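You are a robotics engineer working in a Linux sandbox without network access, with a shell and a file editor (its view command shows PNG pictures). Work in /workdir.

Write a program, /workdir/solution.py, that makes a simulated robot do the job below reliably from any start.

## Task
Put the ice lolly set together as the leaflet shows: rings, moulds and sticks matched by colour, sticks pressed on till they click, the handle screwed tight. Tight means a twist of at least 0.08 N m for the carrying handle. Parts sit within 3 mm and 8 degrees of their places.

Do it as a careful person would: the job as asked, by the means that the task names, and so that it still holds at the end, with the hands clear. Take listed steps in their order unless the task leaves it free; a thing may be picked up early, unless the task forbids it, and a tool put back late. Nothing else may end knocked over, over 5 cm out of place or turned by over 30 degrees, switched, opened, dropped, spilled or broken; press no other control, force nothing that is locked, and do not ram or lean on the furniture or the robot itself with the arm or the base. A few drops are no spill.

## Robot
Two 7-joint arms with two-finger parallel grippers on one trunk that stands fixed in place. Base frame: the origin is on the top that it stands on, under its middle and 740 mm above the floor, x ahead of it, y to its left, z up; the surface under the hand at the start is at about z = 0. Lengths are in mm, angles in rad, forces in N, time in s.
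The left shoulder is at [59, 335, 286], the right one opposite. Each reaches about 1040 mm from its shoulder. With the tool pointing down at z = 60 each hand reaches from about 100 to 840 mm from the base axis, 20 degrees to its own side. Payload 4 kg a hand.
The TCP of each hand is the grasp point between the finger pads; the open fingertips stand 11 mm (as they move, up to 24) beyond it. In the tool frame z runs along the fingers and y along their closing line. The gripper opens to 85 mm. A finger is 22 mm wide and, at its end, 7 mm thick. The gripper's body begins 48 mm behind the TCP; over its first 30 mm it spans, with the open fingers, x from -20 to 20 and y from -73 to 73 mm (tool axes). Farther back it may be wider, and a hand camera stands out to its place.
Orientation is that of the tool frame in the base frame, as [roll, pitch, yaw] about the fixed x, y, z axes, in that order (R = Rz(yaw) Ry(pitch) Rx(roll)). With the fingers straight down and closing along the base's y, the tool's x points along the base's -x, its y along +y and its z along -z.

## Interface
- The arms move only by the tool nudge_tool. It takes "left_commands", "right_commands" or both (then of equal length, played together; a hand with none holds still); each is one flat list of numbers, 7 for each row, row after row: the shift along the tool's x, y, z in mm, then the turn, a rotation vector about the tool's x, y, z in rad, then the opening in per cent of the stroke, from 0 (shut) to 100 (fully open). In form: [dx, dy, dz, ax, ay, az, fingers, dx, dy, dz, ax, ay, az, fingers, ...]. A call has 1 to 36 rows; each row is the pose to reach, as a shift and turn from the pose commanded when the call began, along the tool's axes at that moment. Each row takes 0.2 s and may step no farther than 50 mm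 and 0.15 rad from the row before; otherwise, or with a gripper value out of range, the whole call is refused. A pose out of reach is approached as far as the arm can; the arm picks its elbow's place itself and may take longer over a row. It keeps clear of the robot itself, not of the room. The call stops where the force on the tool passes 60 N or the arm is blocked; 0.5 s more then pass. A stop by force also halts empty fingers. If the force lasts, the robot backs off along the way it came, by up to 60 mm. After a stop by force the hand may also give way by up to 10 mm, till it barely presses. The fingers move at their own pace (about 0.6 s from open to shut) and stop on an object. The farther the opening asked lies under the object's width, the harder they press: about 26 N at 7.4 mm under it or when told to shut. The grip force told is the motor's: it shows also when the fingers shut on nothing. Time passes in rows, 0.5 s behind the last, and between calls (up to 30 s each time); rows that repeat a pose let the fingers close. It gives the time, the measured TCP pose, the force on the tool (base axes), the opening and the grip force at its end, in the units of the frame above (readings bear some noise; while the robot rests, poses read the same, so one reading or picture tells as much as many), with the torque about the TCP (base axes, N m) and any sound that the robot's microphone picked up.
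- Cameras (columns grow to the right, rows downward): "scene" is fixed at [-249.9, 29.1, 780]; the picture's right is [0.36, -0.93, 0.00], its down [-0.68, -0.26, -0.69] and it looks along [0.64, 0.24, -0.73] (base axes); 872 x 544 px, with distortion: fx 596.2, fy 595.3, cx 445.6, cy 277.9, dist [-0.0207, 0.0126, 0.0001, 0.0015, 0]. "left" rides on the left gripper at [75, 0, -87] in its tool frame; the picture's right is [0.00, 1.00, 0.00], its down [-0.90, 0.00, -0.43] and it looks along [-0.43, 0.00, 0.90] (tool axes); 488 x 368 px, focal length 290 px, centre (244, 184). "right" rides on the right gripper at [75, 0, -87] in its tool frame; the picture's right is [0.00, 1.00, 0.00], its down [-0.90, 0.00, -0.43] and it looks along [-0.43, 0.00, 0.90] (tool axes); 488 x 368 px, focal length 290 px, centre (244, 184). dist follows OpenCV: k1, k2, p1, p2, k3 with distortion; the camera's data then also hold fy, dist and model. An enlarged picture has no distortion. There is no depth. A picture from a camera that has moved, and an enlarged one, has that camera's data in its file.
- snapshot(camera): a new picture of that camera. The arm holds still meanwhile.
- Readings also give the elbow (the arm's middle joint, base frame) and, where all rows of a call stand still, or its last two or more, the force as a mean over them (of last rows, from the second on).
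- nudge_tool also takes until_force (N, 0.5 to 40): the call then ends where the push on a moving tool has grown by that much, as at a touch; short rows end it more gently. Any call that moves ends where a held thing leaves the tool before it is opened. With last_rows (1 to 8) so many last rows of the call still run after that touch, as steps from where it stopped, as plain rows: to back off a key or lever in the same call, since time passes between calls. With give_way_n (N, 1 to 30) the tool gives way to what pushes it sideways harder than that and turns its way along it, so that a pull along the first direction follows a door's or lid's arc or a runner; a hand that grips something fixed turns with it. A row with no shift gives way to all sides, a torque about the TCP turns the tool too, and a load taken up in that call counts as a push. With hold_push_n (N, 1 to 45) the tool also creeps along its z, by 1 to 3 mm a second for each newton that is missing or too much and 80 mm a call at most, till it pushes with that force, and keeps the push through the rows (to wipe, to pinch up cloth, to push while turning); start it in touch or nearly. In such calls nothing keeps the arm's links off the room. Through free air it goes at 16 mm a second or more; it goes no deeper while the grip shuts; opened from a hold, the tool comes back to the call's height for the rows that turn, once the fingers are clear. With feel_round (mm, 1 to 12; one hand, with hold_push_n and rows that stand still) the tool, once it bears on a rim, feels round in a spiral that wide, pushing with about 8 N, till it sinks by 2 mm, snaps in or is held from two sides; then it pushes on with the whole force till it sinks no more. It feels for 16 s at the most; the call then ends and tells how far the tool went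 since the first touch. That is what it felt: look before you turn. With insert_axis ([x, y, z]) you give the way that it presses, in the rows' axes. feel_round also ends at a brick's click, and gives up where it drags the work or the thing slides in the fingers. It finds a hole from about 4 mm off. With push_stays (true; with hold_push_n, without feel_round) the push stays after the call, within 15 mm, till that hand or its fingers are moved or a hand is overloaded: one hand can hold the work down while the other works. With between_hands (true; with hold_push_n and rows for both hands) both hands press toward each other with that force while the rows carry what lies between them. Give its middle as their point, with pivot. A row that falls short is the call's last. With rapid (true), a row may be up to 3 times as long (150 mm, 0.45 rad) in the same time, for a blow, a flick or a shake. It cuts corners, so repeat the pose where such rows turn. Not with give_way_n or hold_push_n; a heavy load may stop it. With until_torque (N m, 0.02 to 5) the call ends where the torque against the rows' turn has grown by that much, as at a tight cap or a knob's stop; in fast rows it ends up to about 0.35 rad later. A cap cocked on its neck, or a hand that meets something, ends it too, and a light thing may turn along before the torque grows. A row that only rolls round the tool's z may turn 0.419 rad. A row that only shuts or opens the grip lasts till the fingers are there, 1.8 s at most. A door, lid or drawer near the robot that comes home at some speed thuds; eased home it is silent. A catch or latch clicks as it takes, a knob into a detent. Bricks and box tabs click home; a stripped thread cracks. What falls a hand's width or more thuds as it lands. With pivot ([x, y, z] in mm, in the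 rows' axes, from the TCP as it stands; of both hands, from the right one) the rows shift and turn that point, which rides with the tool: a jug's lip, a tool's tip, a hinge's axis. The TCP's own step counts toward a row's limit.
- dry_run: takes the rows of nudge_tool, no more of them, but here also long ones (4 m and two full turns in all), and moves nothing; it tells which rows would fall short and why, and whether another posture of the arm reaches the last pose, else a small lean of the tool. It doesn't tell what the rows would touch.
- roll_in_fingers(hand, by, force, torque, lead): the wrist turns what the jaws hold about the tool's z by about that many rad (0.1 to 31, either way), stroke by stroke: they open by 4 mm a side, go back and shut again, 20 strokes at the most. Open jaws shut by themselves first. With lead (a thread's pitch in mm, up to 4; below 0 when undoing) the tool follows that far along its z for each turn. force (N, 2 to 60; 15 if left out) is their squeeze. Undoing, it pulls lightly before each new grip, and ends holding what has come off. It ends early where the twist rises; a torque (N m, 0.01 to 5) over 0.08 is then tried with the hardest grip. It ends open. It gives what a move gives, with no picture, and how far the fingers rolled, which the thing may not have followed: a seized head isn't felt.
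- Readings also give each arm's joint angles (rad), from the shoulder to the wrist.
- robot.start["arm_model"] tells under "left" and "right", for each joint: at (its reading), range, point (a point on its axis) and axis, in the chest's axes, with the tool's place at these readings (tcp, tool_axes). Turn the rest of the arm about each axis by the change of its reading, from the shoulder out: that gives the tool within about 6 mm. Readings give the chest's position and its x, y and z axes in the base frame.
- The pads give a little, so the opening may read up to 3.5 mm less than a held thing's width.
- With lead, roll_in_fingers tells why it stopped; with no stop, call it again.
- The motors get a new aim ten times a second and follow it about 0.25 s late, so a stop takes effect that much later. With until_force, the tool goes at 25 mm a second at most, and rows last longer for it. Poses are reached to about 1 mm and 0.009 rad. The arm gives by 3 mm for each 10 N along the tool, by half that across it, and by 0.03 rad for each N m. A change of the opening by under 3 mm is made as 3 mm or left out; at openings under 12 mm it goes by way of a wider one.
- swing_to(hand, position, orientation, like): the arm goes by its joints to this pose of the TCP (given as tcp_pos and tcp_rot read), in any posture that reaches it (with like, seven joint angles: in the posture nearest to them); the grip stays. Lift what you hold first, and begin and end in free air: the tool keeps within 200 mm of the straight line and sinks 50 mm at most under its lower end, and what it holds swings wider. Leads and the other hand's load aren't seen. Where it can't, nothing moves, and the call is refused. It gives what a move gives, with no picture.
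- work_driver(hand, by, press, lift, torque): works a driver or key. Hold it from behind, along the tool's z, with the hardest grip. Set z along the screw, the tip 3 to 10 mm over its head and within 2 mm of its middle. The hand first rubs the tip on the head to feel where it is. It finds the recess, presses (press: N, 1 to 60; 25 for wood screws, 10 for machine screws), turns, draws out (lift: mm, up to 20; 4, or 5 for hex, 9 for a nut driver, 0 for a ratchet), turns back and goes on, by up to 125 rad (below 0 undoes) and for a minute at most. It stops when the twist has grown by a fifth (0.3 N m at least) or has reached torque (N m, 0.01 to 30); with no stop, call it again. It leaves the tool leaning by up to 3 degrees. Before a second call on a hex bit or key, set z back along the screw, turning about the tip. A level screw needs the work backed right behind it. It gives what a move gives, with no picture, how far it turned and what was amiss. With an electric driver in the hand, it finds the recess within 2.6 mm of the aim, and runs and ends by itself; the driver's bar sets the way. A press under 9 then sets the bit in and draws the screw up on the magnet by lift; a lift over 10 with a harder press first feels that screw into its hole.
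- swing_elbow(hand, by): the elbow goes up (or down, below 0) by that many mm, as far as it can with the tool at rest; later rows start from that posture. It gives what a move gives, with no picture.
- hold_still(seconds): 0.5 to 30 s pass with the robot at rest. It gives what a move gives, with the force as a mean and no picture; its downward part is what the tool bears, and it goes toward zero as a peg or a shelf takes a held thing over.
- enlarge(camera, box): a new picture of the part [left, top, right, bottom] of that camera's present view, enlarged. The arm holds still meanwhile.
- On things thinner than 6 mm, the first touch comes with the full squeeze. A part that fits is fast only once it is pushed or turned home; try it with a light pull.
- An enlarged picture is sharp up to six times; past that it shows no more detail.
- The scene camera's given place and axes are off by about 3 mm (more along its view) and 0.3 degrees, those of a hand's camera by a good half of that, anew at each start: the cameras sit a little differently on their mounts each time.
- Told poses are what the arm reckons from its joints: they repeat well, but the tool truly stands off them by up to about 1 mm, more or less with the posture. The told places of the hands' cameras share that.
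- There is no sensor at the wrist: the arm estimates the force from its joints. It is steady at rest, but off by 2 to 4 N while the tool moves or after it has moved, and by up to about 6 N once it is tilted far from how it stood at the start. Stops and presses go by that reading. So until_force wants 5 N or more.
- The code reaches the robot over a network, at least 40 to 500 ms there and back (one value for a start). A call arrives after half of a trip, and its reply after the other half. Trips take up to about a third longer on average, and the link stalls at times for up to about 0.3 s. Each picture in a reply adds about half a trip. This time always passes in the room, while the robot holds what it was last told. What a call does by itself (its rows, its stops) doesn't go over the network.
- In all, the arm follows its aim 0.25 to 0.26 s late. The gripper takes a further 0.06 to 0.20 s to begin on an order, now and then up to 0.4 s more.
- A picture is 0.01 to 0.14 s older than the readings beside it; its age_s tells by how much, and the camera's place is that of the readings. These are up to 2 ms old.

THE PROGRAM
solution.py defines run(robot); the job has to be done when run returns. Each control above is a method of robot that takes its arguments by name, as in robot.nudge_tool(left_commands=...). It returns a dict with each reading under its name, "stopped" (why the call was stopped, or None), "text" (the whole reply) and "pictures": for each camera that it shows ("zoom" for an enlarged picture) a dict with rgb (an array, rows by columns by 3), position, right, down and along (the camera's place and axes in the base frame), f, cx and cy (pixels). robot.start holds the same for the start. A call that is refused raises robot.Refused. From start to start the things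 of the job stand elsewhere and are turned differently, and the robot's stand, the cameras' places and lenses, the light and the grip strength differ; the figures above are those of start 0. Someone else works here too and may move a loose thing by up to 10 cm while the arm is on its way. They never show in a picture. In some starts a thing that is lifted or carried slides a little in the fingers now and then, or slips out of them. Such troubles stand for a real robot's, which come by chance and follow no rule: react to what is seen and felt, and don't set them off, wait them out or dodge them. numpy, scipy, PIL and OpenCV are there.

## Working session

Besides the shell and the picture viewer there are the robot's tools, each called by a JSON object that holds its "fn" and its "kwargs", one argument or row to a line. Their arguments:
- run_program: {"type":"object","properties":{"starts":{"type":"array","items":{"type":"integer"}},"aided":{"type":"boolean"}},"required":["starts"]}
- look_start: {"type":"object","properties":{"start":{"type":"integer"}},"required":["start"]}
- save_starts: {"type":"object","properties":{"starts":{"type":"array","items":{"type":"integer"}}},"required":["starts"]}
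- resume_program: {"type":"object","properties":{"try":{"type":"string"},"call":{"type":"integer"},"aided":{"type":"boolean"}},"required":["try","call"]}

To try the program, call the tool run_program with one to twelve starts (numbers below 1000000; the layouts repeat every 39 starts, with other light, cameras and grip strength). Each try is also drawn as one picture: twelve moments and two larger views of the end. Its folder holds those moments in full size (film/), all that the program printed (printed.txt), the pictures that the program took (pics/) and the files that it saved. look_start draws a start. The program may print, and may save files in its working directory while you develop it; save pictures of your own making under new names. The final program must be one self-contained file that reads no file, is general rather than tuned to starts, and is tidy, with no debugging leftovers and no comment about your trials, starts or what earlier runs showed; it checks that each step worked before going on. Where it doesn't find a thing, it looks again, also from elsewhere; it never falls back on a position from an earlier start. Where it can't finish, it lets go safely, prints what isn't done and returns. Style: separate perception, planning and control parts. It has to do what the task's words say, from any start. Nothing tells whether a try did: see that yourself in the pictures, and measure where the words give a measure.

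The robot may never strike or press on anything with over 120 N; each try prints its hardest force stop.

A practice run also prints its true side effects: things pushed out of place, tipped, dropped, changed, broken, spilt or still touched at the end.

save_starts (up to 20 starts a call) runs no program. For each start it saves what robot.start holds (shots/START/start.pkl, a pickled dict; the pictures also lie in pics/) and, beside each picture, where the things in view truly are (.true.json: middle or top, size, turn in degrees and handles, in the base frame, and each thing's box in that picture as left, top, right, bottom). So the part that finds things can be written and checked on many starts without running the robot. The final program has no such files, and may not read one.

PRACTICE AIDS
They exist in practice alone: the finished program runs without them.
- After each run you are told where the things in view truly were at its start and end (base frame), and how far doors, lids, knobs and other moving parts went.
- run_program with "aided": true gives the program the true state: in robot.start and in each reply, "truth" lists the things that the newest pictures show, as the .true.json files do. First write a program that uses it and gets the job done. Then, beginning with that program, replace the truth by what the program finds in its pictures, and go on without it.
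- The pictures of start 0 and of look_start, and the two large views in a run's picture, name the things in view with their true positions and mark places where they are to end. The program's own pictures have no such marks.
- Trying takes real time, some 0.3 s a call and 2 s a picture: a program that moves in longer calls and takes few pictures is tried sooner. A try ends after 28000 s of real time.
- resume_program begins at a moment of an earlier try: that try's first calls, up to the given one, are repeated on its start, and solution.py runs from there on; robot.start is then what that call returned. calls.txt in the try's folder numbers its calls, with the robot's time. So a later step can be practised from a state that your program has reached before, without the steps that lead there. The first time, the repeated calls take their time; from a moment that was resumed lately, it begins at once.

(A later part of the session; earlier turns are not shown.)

{"fn": "run_program", "kwargs": {
  "starts": [5],
  "aided": true
}}

```text
start 5: the program ran to its end; ended at 2 s after 9 calls; force stops 0; side effects: none; picture: runs/004_start5/film.png
truly, at the start (base frame, mm): lolly stand middle [265.0, 287.0, 22.0], turned -129.0 degrees; lolly mould middle [424.0, 395.0, 47.0], turned -135.0 degrees; lolly mould middle [345.0, 503.0, 39.0], turned 7.0 degrees; lolly mould middle [473.0, 346.0, 47.0], turned -135.0 degrees; lolly mould middle [309.0, 434.0, 39.0], turned 39.0 degrees; lolly mould middle [524.0, 397.0, 47.0], turned -135.0 degrees; lolly mould middle [475.0, 446.0, 47.0], turned -135.0 degrees; lolly stick middle [81.0, 152.0, 59.0], turned -135.0 degrees; lolly stick middle [180.0, 53.0, 59.0], turned -135.0 degrees; lolly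 stick middle [180.0, 152.0, 59.0], turned -135.0 degrees; lolly stick middle [320.0, 138.0, 23.0], turned 134.0 degrees; lolly stick middle [101.0, 220.0, 58.0], turned 50.0 degrees; lolly stick middle [131.0, 103.0, 59.0], turned -135.0 degrees; carrying handle middle [84.0, 56.0, 74.0], turned -135.0 degrees; lolly leaflet middle [500.0, 65.0, 133.0], turned -135.0 degrees; mould board middle [449.0, 421.0, 12.0], turned -135.0 degrees
truly, at the end (base frame, mm): lolly stand middle [265.0, 287.0, 22.0], turned -129.0 degrees; lolly mould middle [424.0, 395.0, 47.0], turned -135.0 degrees; lolly mould middle [345.0, 503.0, 39.0], turned 7.0 degrees; lolly mould middle [473.0, 346.0, 47.0], turned -135.0 degrees; lolly mould middle [309.0, 434.0, 39.0], turned 39.0 degrees; lolly mould middle [524.0, 397.0, 47.0], turned -135.0 degrees; lolly mould middle [475.0, 446.0, 47.0], turned -135.0 degrees; lolly stick middle [81.0, 152.0, 59.0], turned -135.0 degrees; lolly stick middle [180.0, 53.0, 59.0], turned -135.0 degrees; lolly stick middle [180.0, 152.0, 59.0], turned -135.0 degrees; lolly stick middle [320.0, 138.0, 23.0], turned 134.0 degrees; lolly stick middle [101.0, 220.0, 58.0], turned 50.0 degrees; lolly stick middle [131.0, 103.0, 59.0], turned -135.0 degrees; carrying handle middle [84.0, 56.0, 74.0], turned -135.0 degrees; lolly leaflet middle [500.0, 65.0, 133.0], turned -135.0 degrees; mould board middle [449.0, 421.0, 12.0], turned -135.0 degrees
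, 'tilt': 0, 'foot_top_z': [0.0, 78.0]}
{'name': 'lolly mould', 'centre': [473.0, 346.0, 47.0], 'size': [36.0, 36.0, 78.0], 'yaw': -135.0, 'tilt': 0, 'foot_top_z': [8.0, 86.0]}
{'name': 'lolly mould', 'centre': [309.0, 434.0, 39.0], 'size': [36.0, 36.0, 78.0], 'yaw': 39.0, 'tilt': 0, 'foot_top_z': [0.0, 78.0]}
{'name': 'lolly mould', 'centre': [524.0, 397.0, 47.0], 'size': [36.0, 36.0, 78.0], 'yaw': -135.0, 'tilt': 0, 'foot_top_z': [8.0, 86.0]}
{'name': 'lolly mould', 'centre': [475.0, 446.0, 47.0], 'size': [36.0, 36.0, 78.0], 'yaw': -135.0, 'tilt': 0, 'foot_top_z': [8.0, 86.0]}
{'name': 'lolly stick', 'centre': [81.0, 152.0, 59.0], 'size': [42.0, 42.0, 95.0], 'yaw': -135.0, 'tilt': 0, 'foot_top_z': [11.0, 106.0]}
{'name': 'lolly stick', 'centre': [180.0, 53.0, 59.0], 'size': [42.0, 42.0, 95.0], 'yaw': -135.0, 'tilt': 0, 'foot_top_z': [11.0, 106.0]}
{'name': 'lolly stick', 'centre': [180.0, 152.0, 59.0], 'size': [42.0, 42.0, 95.0], 'yaw': -135.0, 'tilt': 0, 'foot_top_z': [11.0, 106.0]}
{'name': 'lolly stick', 'centre': [320.0, 138.0, 23.0], 'size': [42.0, 42.0, 95.0], 'yaw': 134.0, 'tilt': 111, 'foot_top_z': [-14.0, 59.0]}
{'name': 'lolly stick', 'centre': [101.0, 220.0, 58.0], 'size': [42.0, 42.0, 95.0], 'yaw': 50.0, 'tilt': 0, 'foot_top_z': [11.0, 106.0]}
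{'name': 'lolly stick', 'centre': [131.0, 103.0, 59.0], 'size': [42.0, 42.0, 95.0], 'yaw': -135.0, 'tilt': 0, 'foot_top_z': [11.0, 106.0]}
{'name': 'carrying handle', 'centre': [84.0, 56.0, 74.0], 'size': [32.0, 32.0, 132.0], 'yaw': -135.0, 'tilt': 0, 'foot_top_z': [8.0, 140.0]}
{'name': 'lolly leaflet', 'centre': [500.0, 65.0, 133.0], 'size': [420.0, 193.0, 265.0], 'yaw': -135.0, 'tilt': 0, 'foot_top_z': [0.0, 265.0]}
{'name': 'mould board', 'centre': [449.0, 421.0, 12.0], 'size': [150.0, 230.0, 24.0], 'yaw': -135.0, 'tilt': 0, 'foot_top_z': [0.0, 24.0]}
1.69 times; it has an f, cx and cy of its own
{'position': array([407.1, 966.1, 587.9]), 'right': array([-0.9803,  0.1977,  0.    ]), 'down': array([ 0.114 ,  0.5651, -0.8171]), 'along': array([-0.1616, -0.801 , -0.5764]), 'f': 1230.1, 'cx': 766.4, 'cy': 371.1, 'age_s': 0.054, 'rgb': (545, 872, 3)}
{'position': array([278.5, 547. , 439.1]), 'right': array([0.0025, 1.    , 0.0019]), 'down': array([ 0.9018, -0.0031,  0.432 ]), 'along': array([ 4.320e-01,  6.000e-04, -9.019e-01]), 'f': 580.1, 'cx': 488.0, 'cy': 368.0, 'age_s': 0.026, 'rgb': (368, 488, 3)}
dict_keys(['stopped', 'text', '2.00 times; it has an f, cx and cy of its own', 'truth', 'pictures'])
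```

```bash
cd /workdir; ls -R runs/004_start5; cat runs/004_start5/calls.txt; python3 -c "
import cv2,glob,numpy as np
f=sorted(glob.glob('runs/004_start5/pics/*zoom.png'))
print(f)
ims=[cv2.resize(cv2.imread(x),(872,544)) for x in f]
cv2.imwrite('v/a.png',np.vstack([np.hstack(ims[1:3]),np.hstack(ims[3:5])]))
cv2.imwrite('v/b.png',np.vstack([np.hstack(ims[5:7]),np.hstack(ims[7:9])]))
"
```

```text
runs/004_start5:
calls.txt
film
film.png
pics
printed.txt
solution.py

runs/004_start5/film:
00_0s.png
01_0s.png
02_0s.png
03_0s.png
04_0s.png
05_0s.png
06_2s.png
07_2s.png
08_2s.png
09_2s.png
10_2s.png
11_2s.png

runs/004_start5/pics:
000_left.json
000_left.png
000_right.json
000_right.png
000_scene.json
000_scene.png
001_zoom.json
001_zoom.png
002_zoom.json
002_zoom.png
003_zoom.json
003_zoom.png
004_zoom.json
004_zoom.png
005_zoom.json
005_zoom.png
006_zoom.json
006_zoom.png
007_zoom.json
007_zoom.png
008_zoom.json
008_zoom.png
009_zoom.json
009_zoom.png
1 0.1 s enlarge
2 0.3 s enlarge
3 0.5 s enlarge
4 0.7 s enlarge
5 0.9 s enlarge
6 1.1 s enlarge
7 1.3 s enlarge
8 1.5 s enlarge
9 1.7 s enlarge
['runs/004_start5/pics/001_zoom.png', 'runs/004_start5/pics/002_zoom.png', 'runs/004_start5/pics/003_zoom.png', 'runs/004_start5/pics/004_zoom.png', 'runs/004_start5/pics/005_zoom.png', 'runs/004_start5/pics/006_zoom.png', 'runs/004_start5/pics/007_zoom.png', 'runs/004_start5/pics/008_zoom.png', 'runs/004_start5/pics/009_zoom.png']
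```

View /workdir/v/a.png

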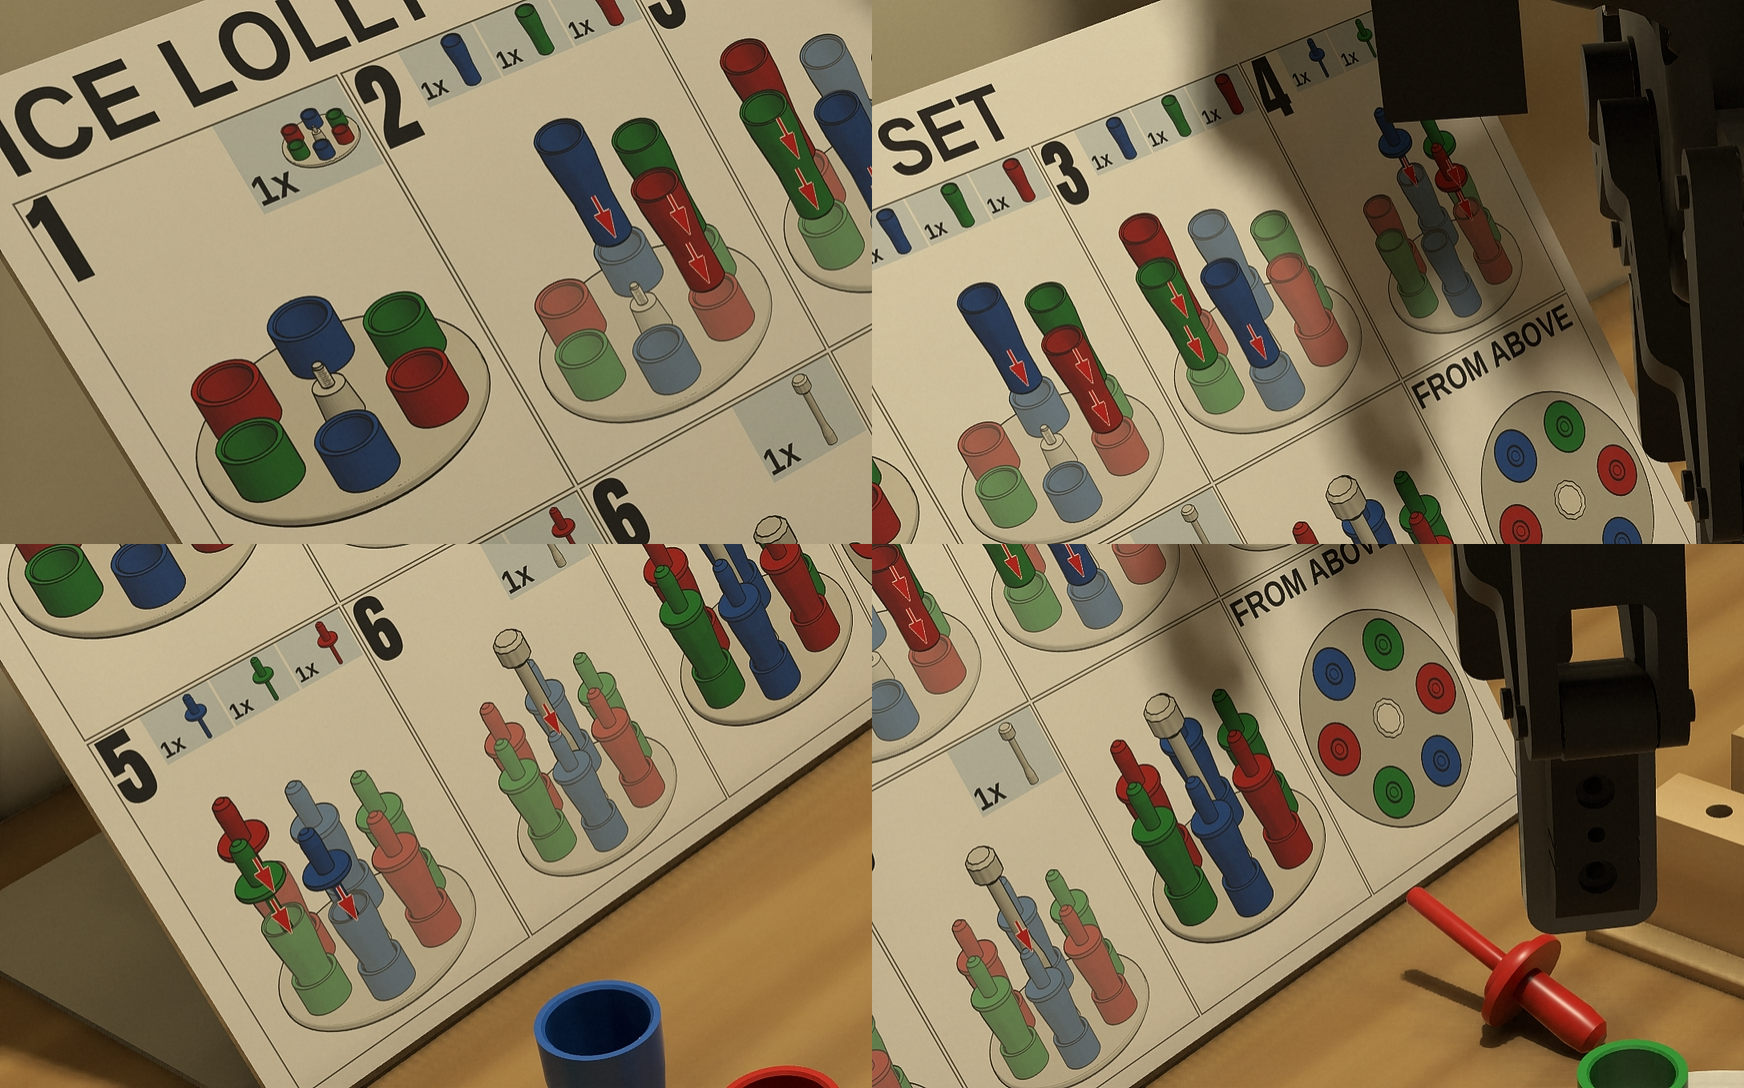

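View /workdir/v/b.png

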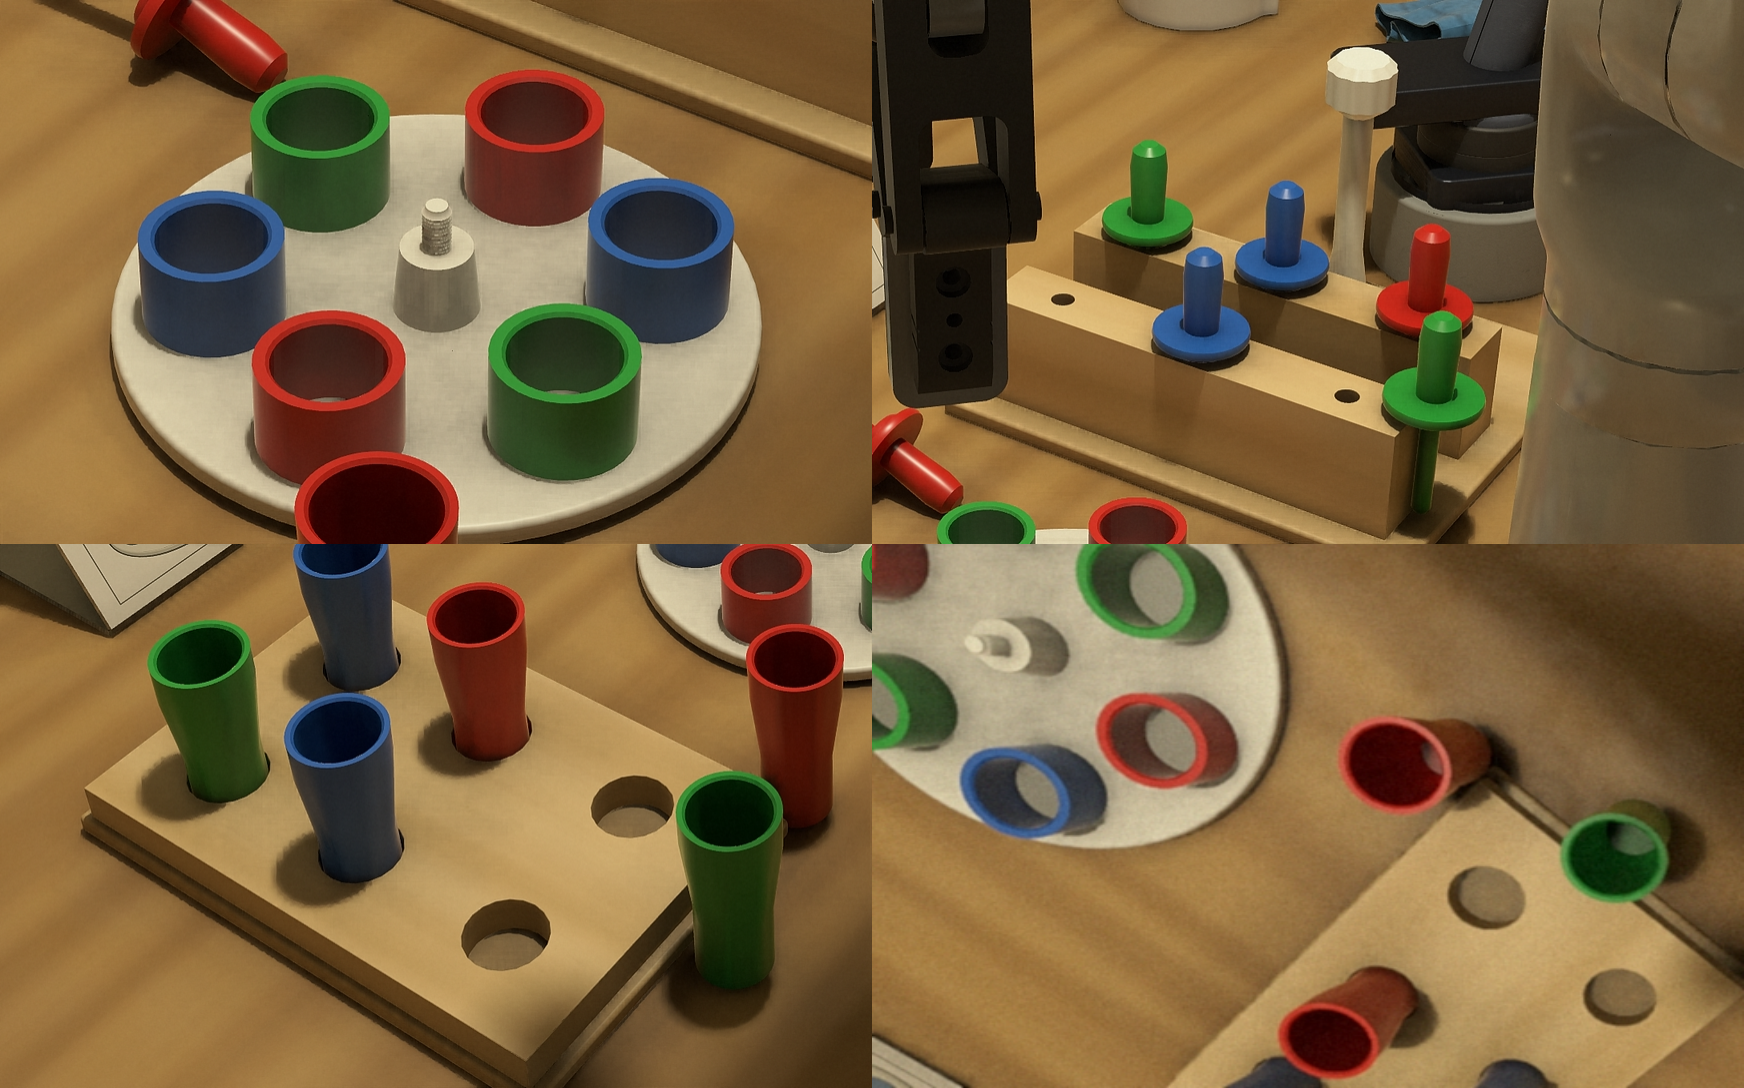

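```bash
cd /workdir; cat > solution.py <<'E'
import numpy as np, pickle, time, os
from scipy.spatial.transform import Rotation as Ro
def run(robot):
    print(os.getcwd(), os.cpu_count())
    log=[]
    def rec(tag,r):
        log.append((tag,r)); return r
    t0=time.time()
    r=rec('n',robot.nudge_tool(left_commands=[0,0,-20,0,0,0,100]))
    print(time.time()-t0, r['text'], list(r['pictures']))
    t0=time.time()
    r=robot.dry_run(left_commands=[0,0,-600,0,0,0,100])
    print(time.time()-t0, r)
    r=robot.dry_run(left_commands=[0,0,-30,0,0,0,100])
    print(time.time()-t0, r)
    def swing(h,p,rpy,like=None):
        t0=time.time()
        try:
            kw={} if like is None else dict(like=like)
            r=robot.swing_to(hand=h,position=list(map(float,p)),orientation=list(map(float,rpy)),**kw)
            print('swing',round(time.time()-t0,2),r['t'],r[h+'_tcp_pos'],r[h+'_tcp_rot'],r[h+'_joint angles'],r[h+'_elbow'],r['stopped'])
            return rec('swing',r)
        except robot.Refused as e: print('refused',e)
    r=swing('right',[250,-150,400],[np.pi,0,np.pi]); print(r['text'])
    # gripper pictures
    cam=robot.start['pictures']['scene']
    for yaw,op in ((np.pi,100),(np.pi/2,100),(np.pi/2,50),(np.pi/2,20),(np.pi/2,0),(np.pi,0)):
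        r=swing('left',[330,400,170],[np.pi,0,yaw-0.14])
        r=rec('n',robot.nudge_tool(left_commands=[0,0,0,0,0,0,op]))
        print(r['left_grip_width'],r['left_grasp_force'],r['t'])
        t0=time.time()
        rec('zoom',robot.enlarge(camera='scene',box=[250,0,730,300]))
        print('enl',time.time()-t0)
        t0=time.time()
        rec('snap',robot.snapshot(camera='left'))
        print('snap',time.time()-t0)
    print(log[-1][1]['text'])
    pickle.dump(log,open('log.pkl','wb'))
E
```

```text
(no output)
```

{"fn": "run_program", "kwargs": {
  "starts": [5]
}}

```text
start 5: the program ran to its end; ended at 26 s after 28 calls; force stops 0; side effects: none; picture: runs/005_start5/film.png
truly, at the start (base frame, mm): lolly stand middle [265.0, 287.0, 22.0], turned -129.0 degrees; lolly mould middle [424.0, 395.0, 47.0], turned -135.0 degrees; lolly mould middle [345.0, 503.0, 39.0], turned 7.0 degrees; lolly mould middle [473.0, 346.0, 47.0], turned -135.0 degrees; lolly mould middle [309.0, 434.0, 39.0], turned 39.0 degrees; lolly mould middle [524.0, 397.0, 47.0], turned -135.0 degrees; lolly mould middle [475.0, 446.0, 47.0], turned -135.0 degrees; lolly stick middle [81.0, 152.0, 59.0], turned -135.0 degrees; lolly stick middle [180.0, 53.0, 59.0], turned -135.0 degrees; lolly stick middle [180.0, 152.0, 59.0], turned -135.0 degrees; lolly stick middle [320.0, 138.0, 23.0], turned 134.0 degrees; lolly stick middle [101.0, 220.0, 58.0], turned 50.0 degrees; lolly stick middle [131.0, 103.0, 59.0], turned -135.0 degrees; carrying handle middle [84.0, 56.0, 74.0], turned -135.0 degrees; lolly leaflet middle [500.0, 65.0, 133.0], turned -135.0 degrees; mould board middle [449.0, 421.0, 12.0], turned -135.0 degrees
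truly, at the end (base frame, mm): lolly stand middle [265.0, 287.0, 22.0], turned -129.0 degrees; lolly mould middle [424.0, 395.0, 47.0], turned -135.0 degrees; lolly mould middle [345.0, 503.0, 39.0], turned 7.0 degrees; lolly mould middle [473.0, 346.0, 47.0], turned -135.0 degrees; lolly mould middle [309.0, 434.0, 39.0], turned 39.0 degrees; lolly mould middle [524.0, 397.0, 47.0], turned -135.0 degrees; lolly mould middle [475.0, 446.0, 47.0], turned -135.0 degrees; lolly stick middle [81.0, 152.0, 59.0], turned -135.0 degrees; lolly stick middle [180.0, 53.0, 59.0], turned -135.0 degrees; lolly stick middle [180.0, 152.0, 59.0], turned -135.0 degrees; lolly stick middle [320.0, 138.0, 23.0], turned 134.0 degrees; lolly stick middle [101.0, 220.0, 58.0], turned 50.0 degrees; lolly stick middle [131.0, 103.0, 59.0], turned -135.0 degrees; carrying handle middle [84.0, 56.0, 74.0], turned -135.0 degrees; mould board middle [449.0, 421.0, 12.0], turned -135.0 degrees; stick board middle [131.0, 103.0, 30.0], turned -135.0 degrees
hand would fall short: row 1 (row 1: joint 6 at its end (1 is at the shoulder); short by 431.0 mm and 0.017 rad; no clear posture reaches the last pose from here)', 'left hand would fall short': 'row 1 (row 1: joint 6 at its end (1 is at the shoulder); short by 431.0 mm and 0.017 rad; no clear posture reaches the last pose from here)', 'pictures': {}}
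0.5843174457550049 {'stopped': None, 'text': 'every row is in reach', 'every row is in reach': '', 'pictures': {}}
swing 1.77 3.3 [249.5, -150.3, 400.3] [3.141, 0.002, -3.14] [1.082, -0.14, 0.271, 1.684, 0.038, 1.592, 2.33] [38.1, -382.9, 703.0] None
t: 3.3
left_tcp_pos: [353.0, 548.0, 371.4]
left_tcp_rot: [3.14, 0.0, 3.138]
left_contact_force: [1.2, 1.1, 0.5]
left_moment: [-0.22, 0.2, -0.16]
left_grip_width: 85.2
left_grasp_force: 0.1
left_joint angles: [-0.312, 0.119, 0.382, 1.531, -0.042, 1.499, -2.443]
left_elbow: [108.1, 352.0, 702.9]
right_tcp_pos: [249.5, -150.3, 400.3]
right_tcp_rot: [3.141, 0.002, -3.14]
right_contact_force: [1.2, 0.1, 0.0]
right_moment: [-0.05, 0.16, 0.1]
right_grip_width: 85.2
right_grasp_force: 0.0
right_joint angles: [1.082, -0.14, 0.271, 1.684, 0.038, 1.592, 2.33]
right_elbow: [38.1, -382.9, 703.0]
chest position: [-0.1, -0.1, 286.0]
chest axes: [[1.0, 0.0, 0.0], [0.0, 1.0, 0.0], [0.0, 0.0, 1.0]]
swing 2.69 6.4 [329.6, 400.0, 169.4] [3.142, 0.0, 3.0] [0.586, 0.182, 0.976, 2.248, -0.209, 0.801, -2.471] [132.1, 292.0, 699.1] None
85.2 0.0 7.2
enl 1.0950164794921875
snap 0.5089964866638184
swing 4.63 11.9 [329.8, 400.1, 169.7] [-3.141, -0.002, 1.435] [-0.426, 0.145, -0.188, 2.218, 0.04, 0.78, -1.223] [112.1, 360.0, 702.0] None
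85.2 0.1 12.8
enl 0.971311092376709
snap 0.42467665672302246
swing 0.77 13.9 [329.7, 400.1, 169.6] [-3.141, -0.002, 1.435] [-0.426, 0.145, -0.188, 2.218, 0.04, 0.78, -1.223] [112.1, 360.0, 702.0] None
42.8 0.1 15.2
enl 1.043440580368042
snap 0.42891478538513184
swing 0.75 16.4 [329.7, 400.1, 169.6] [-3.141, -0.002, 1.435] [-0.426, 0.145, -0.188, 2.218, 0.04, 0.78, -1.223] [112.1, 360.0, 702.0] None
16.8 0.0 17.4
enl 1.3653607368469238
snap 0.4983959197998047
swing 0.64 18.6 [329.7, 400.1, 169.6] [-3.141, -0.002, 1.435] [-0.426, 0.145, -0.188, 2.218, 0.04, 0.78, -1.223] [112.1, 360.0, 702.0] None
0.0 21.5 19.6
enl 1.0884487628936768
snap 0.5504298210144043
swing 4.81 24.4 [329.8, 399.9, 169.7] [-3.14, -0.003, 3.002] [0.578, 0.185, 0.969, 2.243, -0.211, 0.808, -2.471] [133.9, 291.9, 698.0] None
0.0 22.0 25.2
enl 1.0604076385498047
snap 0.5416204929351807
taken
```

```bash
cd /workdir; head -c 2500 runs/005_start5/printed.txt; ls runs/005_start5 runs/005_start5/pics | head -60; python3 -c "
import cv2,glob,numpy as np
f=sorted(glob.glob('runs/005_start5/pics/*zoom.png'))
ims=[cv2.imread(x)[:,130:742] for x in f]
cv2.imwrite('v/a.png',np.vstack([np.hstack(ims[0:3]),np.hstack(ims[3:6])]))
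"
```

```text
/workdir/runs/005_start5 2
0.7622179985046387 t: 0.9
left_tcp_pos: [352.9, 548.0, 371.8]
left_tcp_rot: [3.138, 0.002, 3.138]
left_contact_force: [1.2, 1.2, 0.5]
left_moment: [-0.23, 0.2, -0.16]
left_grip_width: 85.2
left_grasp_force: 0.0
left_joint angles: [-0.311, 0.117, 0.382, 1.531, -0.042, 1.497, -2.443]
left_elbow: [106.9, 351.0, 703.0]
right_tcp_pos: [375.3, 27.1, 318.8]
right_tcp_rot: [3.14, 0.0, 3.14]
right_contact_force: [0.0, -0.3, 0.3]
right_moment: [0.04, 0.03, 0.03]
right_grip_width: 85.2
right_grasp_force: 0.0
right_joint angles: [0.845, 0.403, 0.0, 1.311, -0.002, 1.428, 2.295]
right_elbow: [174.1, -209.9, 673.0]
left joints allow a turn about the tool's z of: [5.585, -0.524]
chest position: [-0.1, -0.1, 286.0]
chest axes: [[1.0, 0.0, 0.0], [0.0, 1.0, 0.0], [0.0, 0.0, 1.0]] []
0.4189314842224121 {'stopped': None, 'text': 'left hand would fall short: row 1 (row 1: joint 6 at its end (1 is at the shoulder); short by 431.0 mm and 0.017 rad; no clear posture reaches the last pose from here)', 'left hand would fall short': 'row 1 (row 1: joint 6 at its end (1 is at the shoulder); short by 431.0 mm and 0.017 rad; no clear posture reaches the last pose from here)', 'pictures': {}}
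0.5843174457550049 {'stopped': None, 'text': 'every row is in reach', 'every row is in reach': '', 'pictures': {}}
swing 1.77 3.3 [249.5, -150.3, 400.3] [3.141, 0.002, -3.14] [1.082, -0.14, 0.271, 1.684, 0.038, 1.592, 2.33] [38.1, -382.9, 703.0] None
t: 3.3
left_tcp_pos: [353.0, 548.0, 371.4]
left_tcp_rot: [3.14, 0.0, 3.138]
left_contact_force: [1.2, 1.1, 0.5]
left_moment: [-0.22, 0.2, -0.16]
left_grip_width: 85.2
left_grasp_force: 0.1
left_joint angles: [-0.312, 0.119, 0.382, 1.531, -0.042, 1.499, -2.443]
left_elbow: [108.1, 352.0, 702.9]
right_tcp_pos: [249.5, -150.3, 400.3]
right_tcp_rot: [3.141, 0.002, -3.14]
right_contact_force: [1.2, 0.1, 0.0]
right_moment: [-0.05, 0.16, 0.1]
right_grip_width: 85.2
right_grasp_force: 0.0
right_joint angles: [1.082, -0.14, 0.271, 1.684, 0.038, 1.592, 2.33]
right_elbow: [38.1, -382.9, 703.0]
chest position: [-0.1, -0.1, 286.0]
chest axes: [[1.0, 0.0, 0.0], [0.0, 1.0, 0.0], [0.0, 0.0, 1.0]]
swing 2.69 6.4 [329.6, 400.0, 169.4] [3.142, 0.0, 3.0] [0.586, 0.182, 0.976, 2.248, -0.209, 0.801, -2.471] [132.1, 292.0, 699.1] None
85.2 0.0 7.2
enl 1.0950164794921875
snap 0.5089964866638184
swing 4.63 11.9 [329.8, 400.1, 169.7] [-3.141, -0.002, 1.435] [-0.426, 0.145, -0.188, 2.218, 0.04, 0.78, -1.223] [112.1, 360.0, 702.0] None
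85.2 0.1 12.8
enl runs/005_start5:
calls.txt
film
film.png
log.pkl
pics
printed.txt
solution.py

runs/005_start5/pics:
000_left.json
000_left.png
000_right.json
000_right.png
000_scene.json
000_scene.png
008_zoom.json
008_zoom.png
009_left.json
009_left.png
013_zoom.json
013_zoom.png
014_left.json
014_left.png
017_zoom.json
017_zoom.png
018_left.json
018_left.png
022_zoom.json
022_zoom.png
023_left.json
023_left.png
026_zoom.json
026_zoom.png
027_left.json
027_left.png
031_zoom.json
031_zoom.png
032_left.json
032_left.png
```

View /workdir/v/a.png

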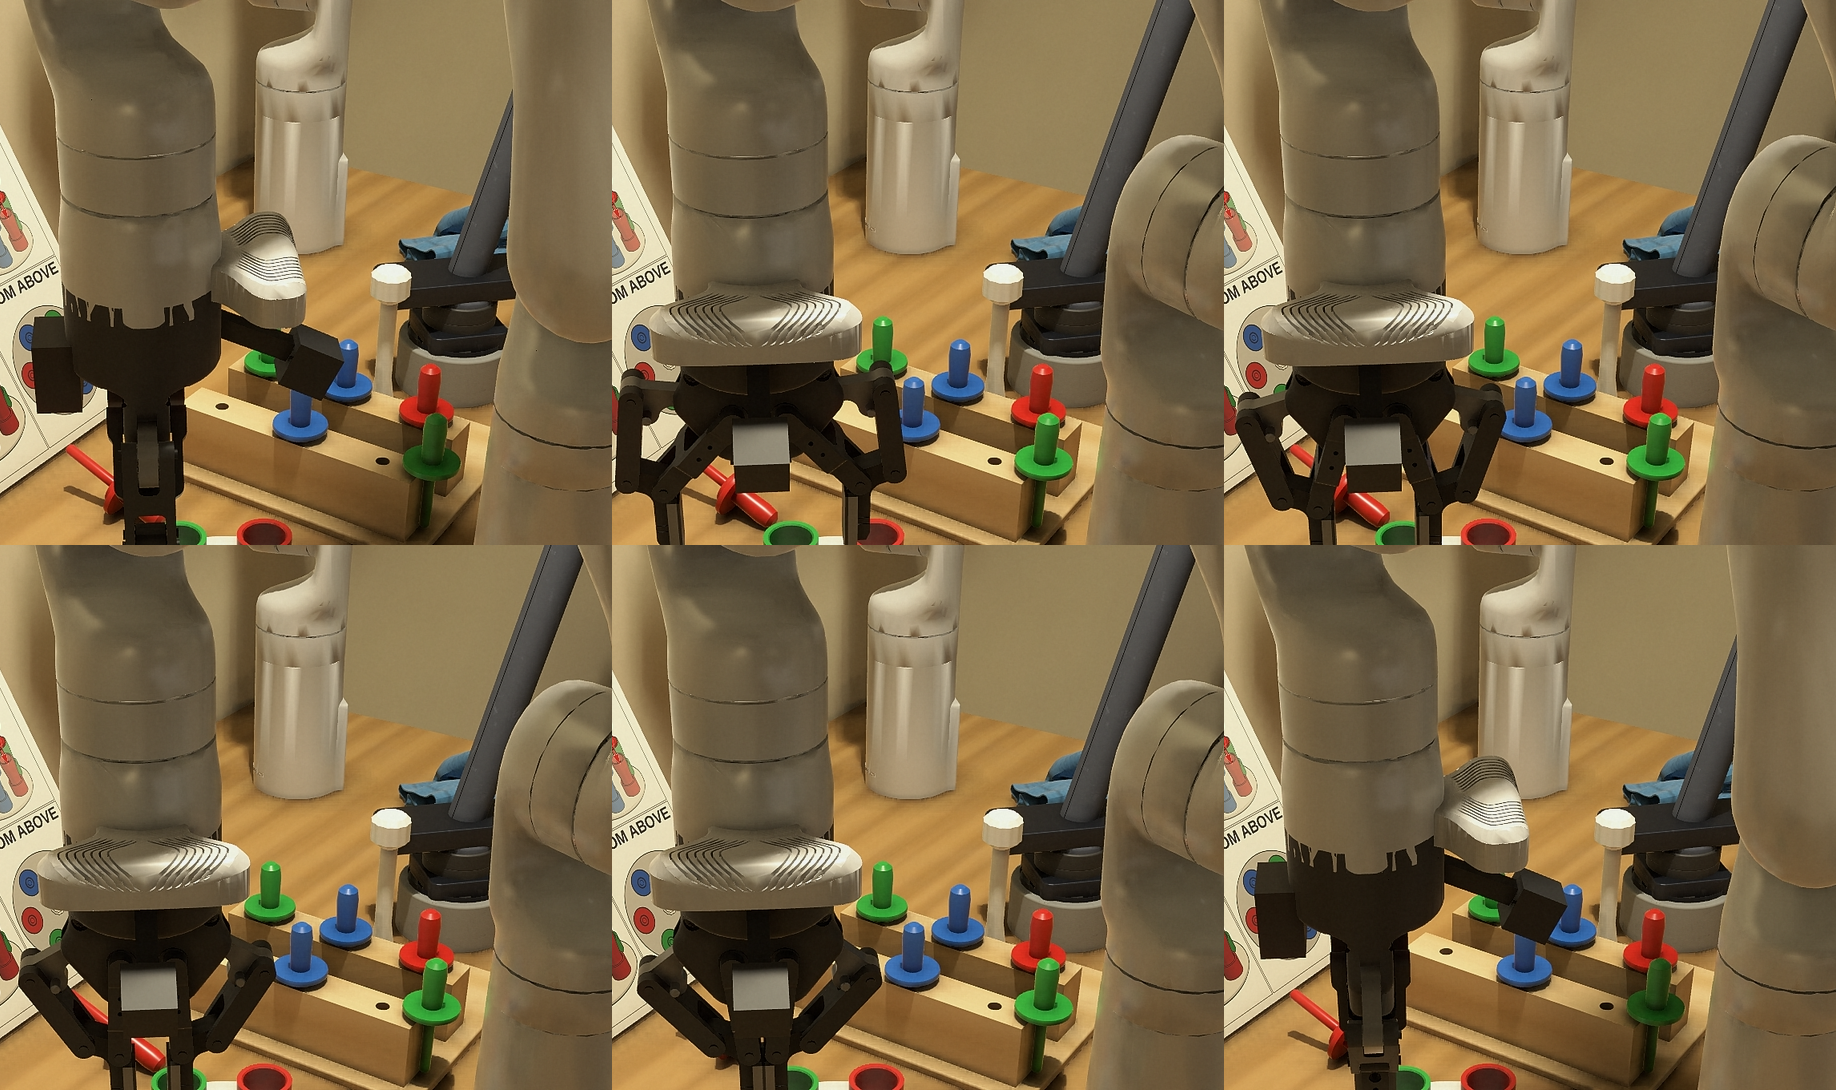

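```bash
cd /workdir; cat > solution.py <<'E'
import numpy as np, pickle, time, os
from scipy.spatial.transform import Rotation as Ro
def proj(c,P):
    d=np.asarray(P,float)-c['position']; z=d@c['along']
    return np.array([c['cx']+c['f']*(d@c['right'])/z, c['cy']+c['f']*(d@c['down'])/z])
def run(robot):
    log=[]
    def swing(h,p,R,like=None):
        try:
            kw={} if like is None else dict(like=like)
            r=robot.swing_to(hand=h,position=list(map(float,p)),orientation=list(map(float,Ro.from_matrix(R).as_euler('xyz'))),**kw)
            print('swing',r['t'],r[h+'_tcp_pos'],r[h+'_tcp_rot'],r[h+'_joint angles'],r[h+'_elbow'],r['stopped'])
            return r
        except robot.Refused as e: print('refused',e)
    cam=robot.start['pictures']['scene']
    P=np.array([450,620,300.])
    v=P+[0,-60,90]-cam['position']; v/=np.linalg.norm(v)
    z=np.array([0,0,-1.]); z-=v*(z@v); z/=np.linalg.norm(z)
    for mode,ops in (('y',[100,0]),('x',[0,20,45,70,100])):
        if mode=='y': y=-v; x=np.cross(y,z)
        else: x=v; y=np.cross(z,x)
        R=np.c_[x,y,z]
        swing('left',P,R)
        for op in ops:
            r=robot.nudge_tool(left_commands=[0,0,0,0,0,0,op])
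            u=proj(cam,P-z*90)
            zz=robot.enlarge(camera='scene',box=[int(u[0]-112),int(u[1]-70),int(u[0]+112),int(u[1]+70)])
            log.append((mode,op,r,zz['pictures']['zoom']))
    for P in ([0,0,100],[60,330,120]):
        u=proj(cam,P)
        zz=robot.enlarge(camera='scene',box=[int(u[0]-112),int(u[1]-70),int(u[0]+112),int(u[1]+70)])
    pickle.dump(log,open('log.pkl','wb'))
E
```

```text
(no output)
```

{"fn": "run_program", "kwargs": {
  "starts": [7]
}}

```text
start 7: the program ran to its end; ended at 29 s after 18 calls; force stops 0; side effects: none; picture: runs/006_start7/film.png
truly, at the start (base frame, mm): lolly stand middle [358.0, 299.0, 22.0], turned -134.0 degrees; lolly mould middle [494.0, 395.0, 47.0], turned -135.0 degrees; lolly mould middle [496.0, 496.0, 47.0], turned -135.0 degrees; lolly mould middle [544.0, 346.0, 47.0], turned -135.0 degrees; lolly mould middle [409.0, 539.0, 17.0], turned -133.0 degrees; lolly mould middle [595.0, 397.0, 47.0], turned -135.0 degrees; lolly mould middle [545.0, 446.0, 47.0], turned -135.0 degrees; lolly stick middle [152.0, 152.0, 59.0], turned -135.0 degrees; lolly stick middle [244.0, -18.0, 31.0], turned -76.0 degrees; lolly stick middle [251.0, 152.0, 59.0], turned -135.0 degrees; lolly stick middle [301.0, 102.0, 59.0], turned -135.0 degrees; lolly stick middle [121.0, 246.0, 18.0], turned 111.0 degrees; lolly stick middle [202.0, 102.0, 59.0], turned -135.0 degrees; carrying handle middle [134.0, -16.0, 18.0], turned -165.0 degrees; mould board middle [520.0, 421.0, 12.0], turned -135.0 degrees; lolly leaflet middle [560.0, 83.0, 133.0], turned -136.0 degrees
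truly, at the end (base frame, mm): lolly stand middle [358.0, 299.0, 22.0], turned -134.0 degrees; lolly mould middle [494.0, 395.0, 47.0], turned -135.0 degrees; lolly mould middle [496.0, 496.0, 47.0], turned -135.0 degrees; lolly mould middle [544.0, 346.0, 47.0], turned -135.0 degrees; lolly mould middle [409.0, 539.0, 17.0], turned -133.0 degrees; lolly mould middle [595.0, 397.0, 47.0], turned -135.0 degrees; lolly mould middle [545.0, 446.0, 47.0], turned -135.0 degrees; lolly stick middle [152.0, 152.0, 59.0], turned -135.0 degrees; lolly stick middle [244.0, -18.0, 31.0], turned -76.0 degrees; lolly stick middle [251.0, 152.0, 59.0], turned -135.0 degrees; lolly stick middle [301.0, 102.0, 59.0], turned -135.0 degrees; lolly stick middle [121.0, 246.0, 18.0], turned 111.0 degrees; lolly stick middle [202.0, 102.0, 59.0], turned -135.0 degrees; carrying handle middle [134.0, -16.0, 18.0], turned -165.0 degrees; lolly leaflet middle [560.0, 83.0, 133.0], turned -136.0 degrees; mould board middle [520.0, 421.0, 12.0], turned -135.0 degrees
swing 2.5 [450.5, 620.2, 299.9] [2.533, 0.0, -2.965] [0.562, 0.724, 1.473, 1.649, -0.25, 1.031, -2.491] [306.0, 188.1, 597.1] None
swing 18.8 [450.0, 619.8, 300.2] [-3.136, 0.609, -1.396] [0.035, 0.368, 0.426, 1.639, 0.508, 1.096, 1.534] [214.0, 331.1, 677.9] None
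```

```bash
cd /workdir; cat > dev/grip.py <<'E'
import pickle,glob,cv2,numpy as np
from scipy.spatial.transform import Rotation as Ro
log=pickle.load(open(sorted(glob.glob('runs/*_start7/log.pkl'))[-1],'rb'))
out=[]
for mode,op,r,c in log:
    R=Ro.from_euler('xyz',r['left_tcp_rot']).as_matrix(); p=np.array(r['left_tcp_pos'])
    k=2.2
    a,b=np.meshgrid(np.arange(-105,105,1/k),np.arange(-235,40,1/k))
    ax=R[:,0] if mode=='y' else R[:,1]
    P=p+a[...,None]*ax+b[...,None]*R[:,2]
    d=P-c['position']; z=d@c['along']
    u=c['cx']+c['f']*(d@c['right'])/z-.5; v=c['cy']+c['f']*(d@c['down'])/z-.5
    im=cv2.remap(c['rgb'][:,:,::-1].copy(),u.astype('f4'),v.astype('f4'),cv2.INTER_LINEAR)
    im=(255*(im/255.)**0.55).astype('u1')
    ov=im.copy()
    for x in range(-100,101,20):
        cv2.line(ov,(int((x+105)*k),0),(int((x+105)*k),999),(255,255,0),1); cv2.putText(im,str(x),(int((x+105)*k)-10,12),0,.4,(0,0,255))
    for x in range(-220,41,20):
        cv2.line(ov,(0,int((x+235)*k)),(999,int((x+235)*k)),(255,255,0),1); cv2.putText(im,str(x),(0,int((x+235)*k)),0,.4,(0,0,255))
    im=cv2.addWeighted(im,.75,ov,.25,0)
    cv2.putText(im,f"{mode} {r['left_grip_width']}",(300,40),0,.7,(0,0,255),2)
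    out.append(im)
out.append(out[0]*0)
cv2.imwrite('v/a.png',np.vstack([np.hstack(out[:4]),np.hstack(out[4:8])]))
E
python3 dev/grip.py
```

```text
(no output)
```

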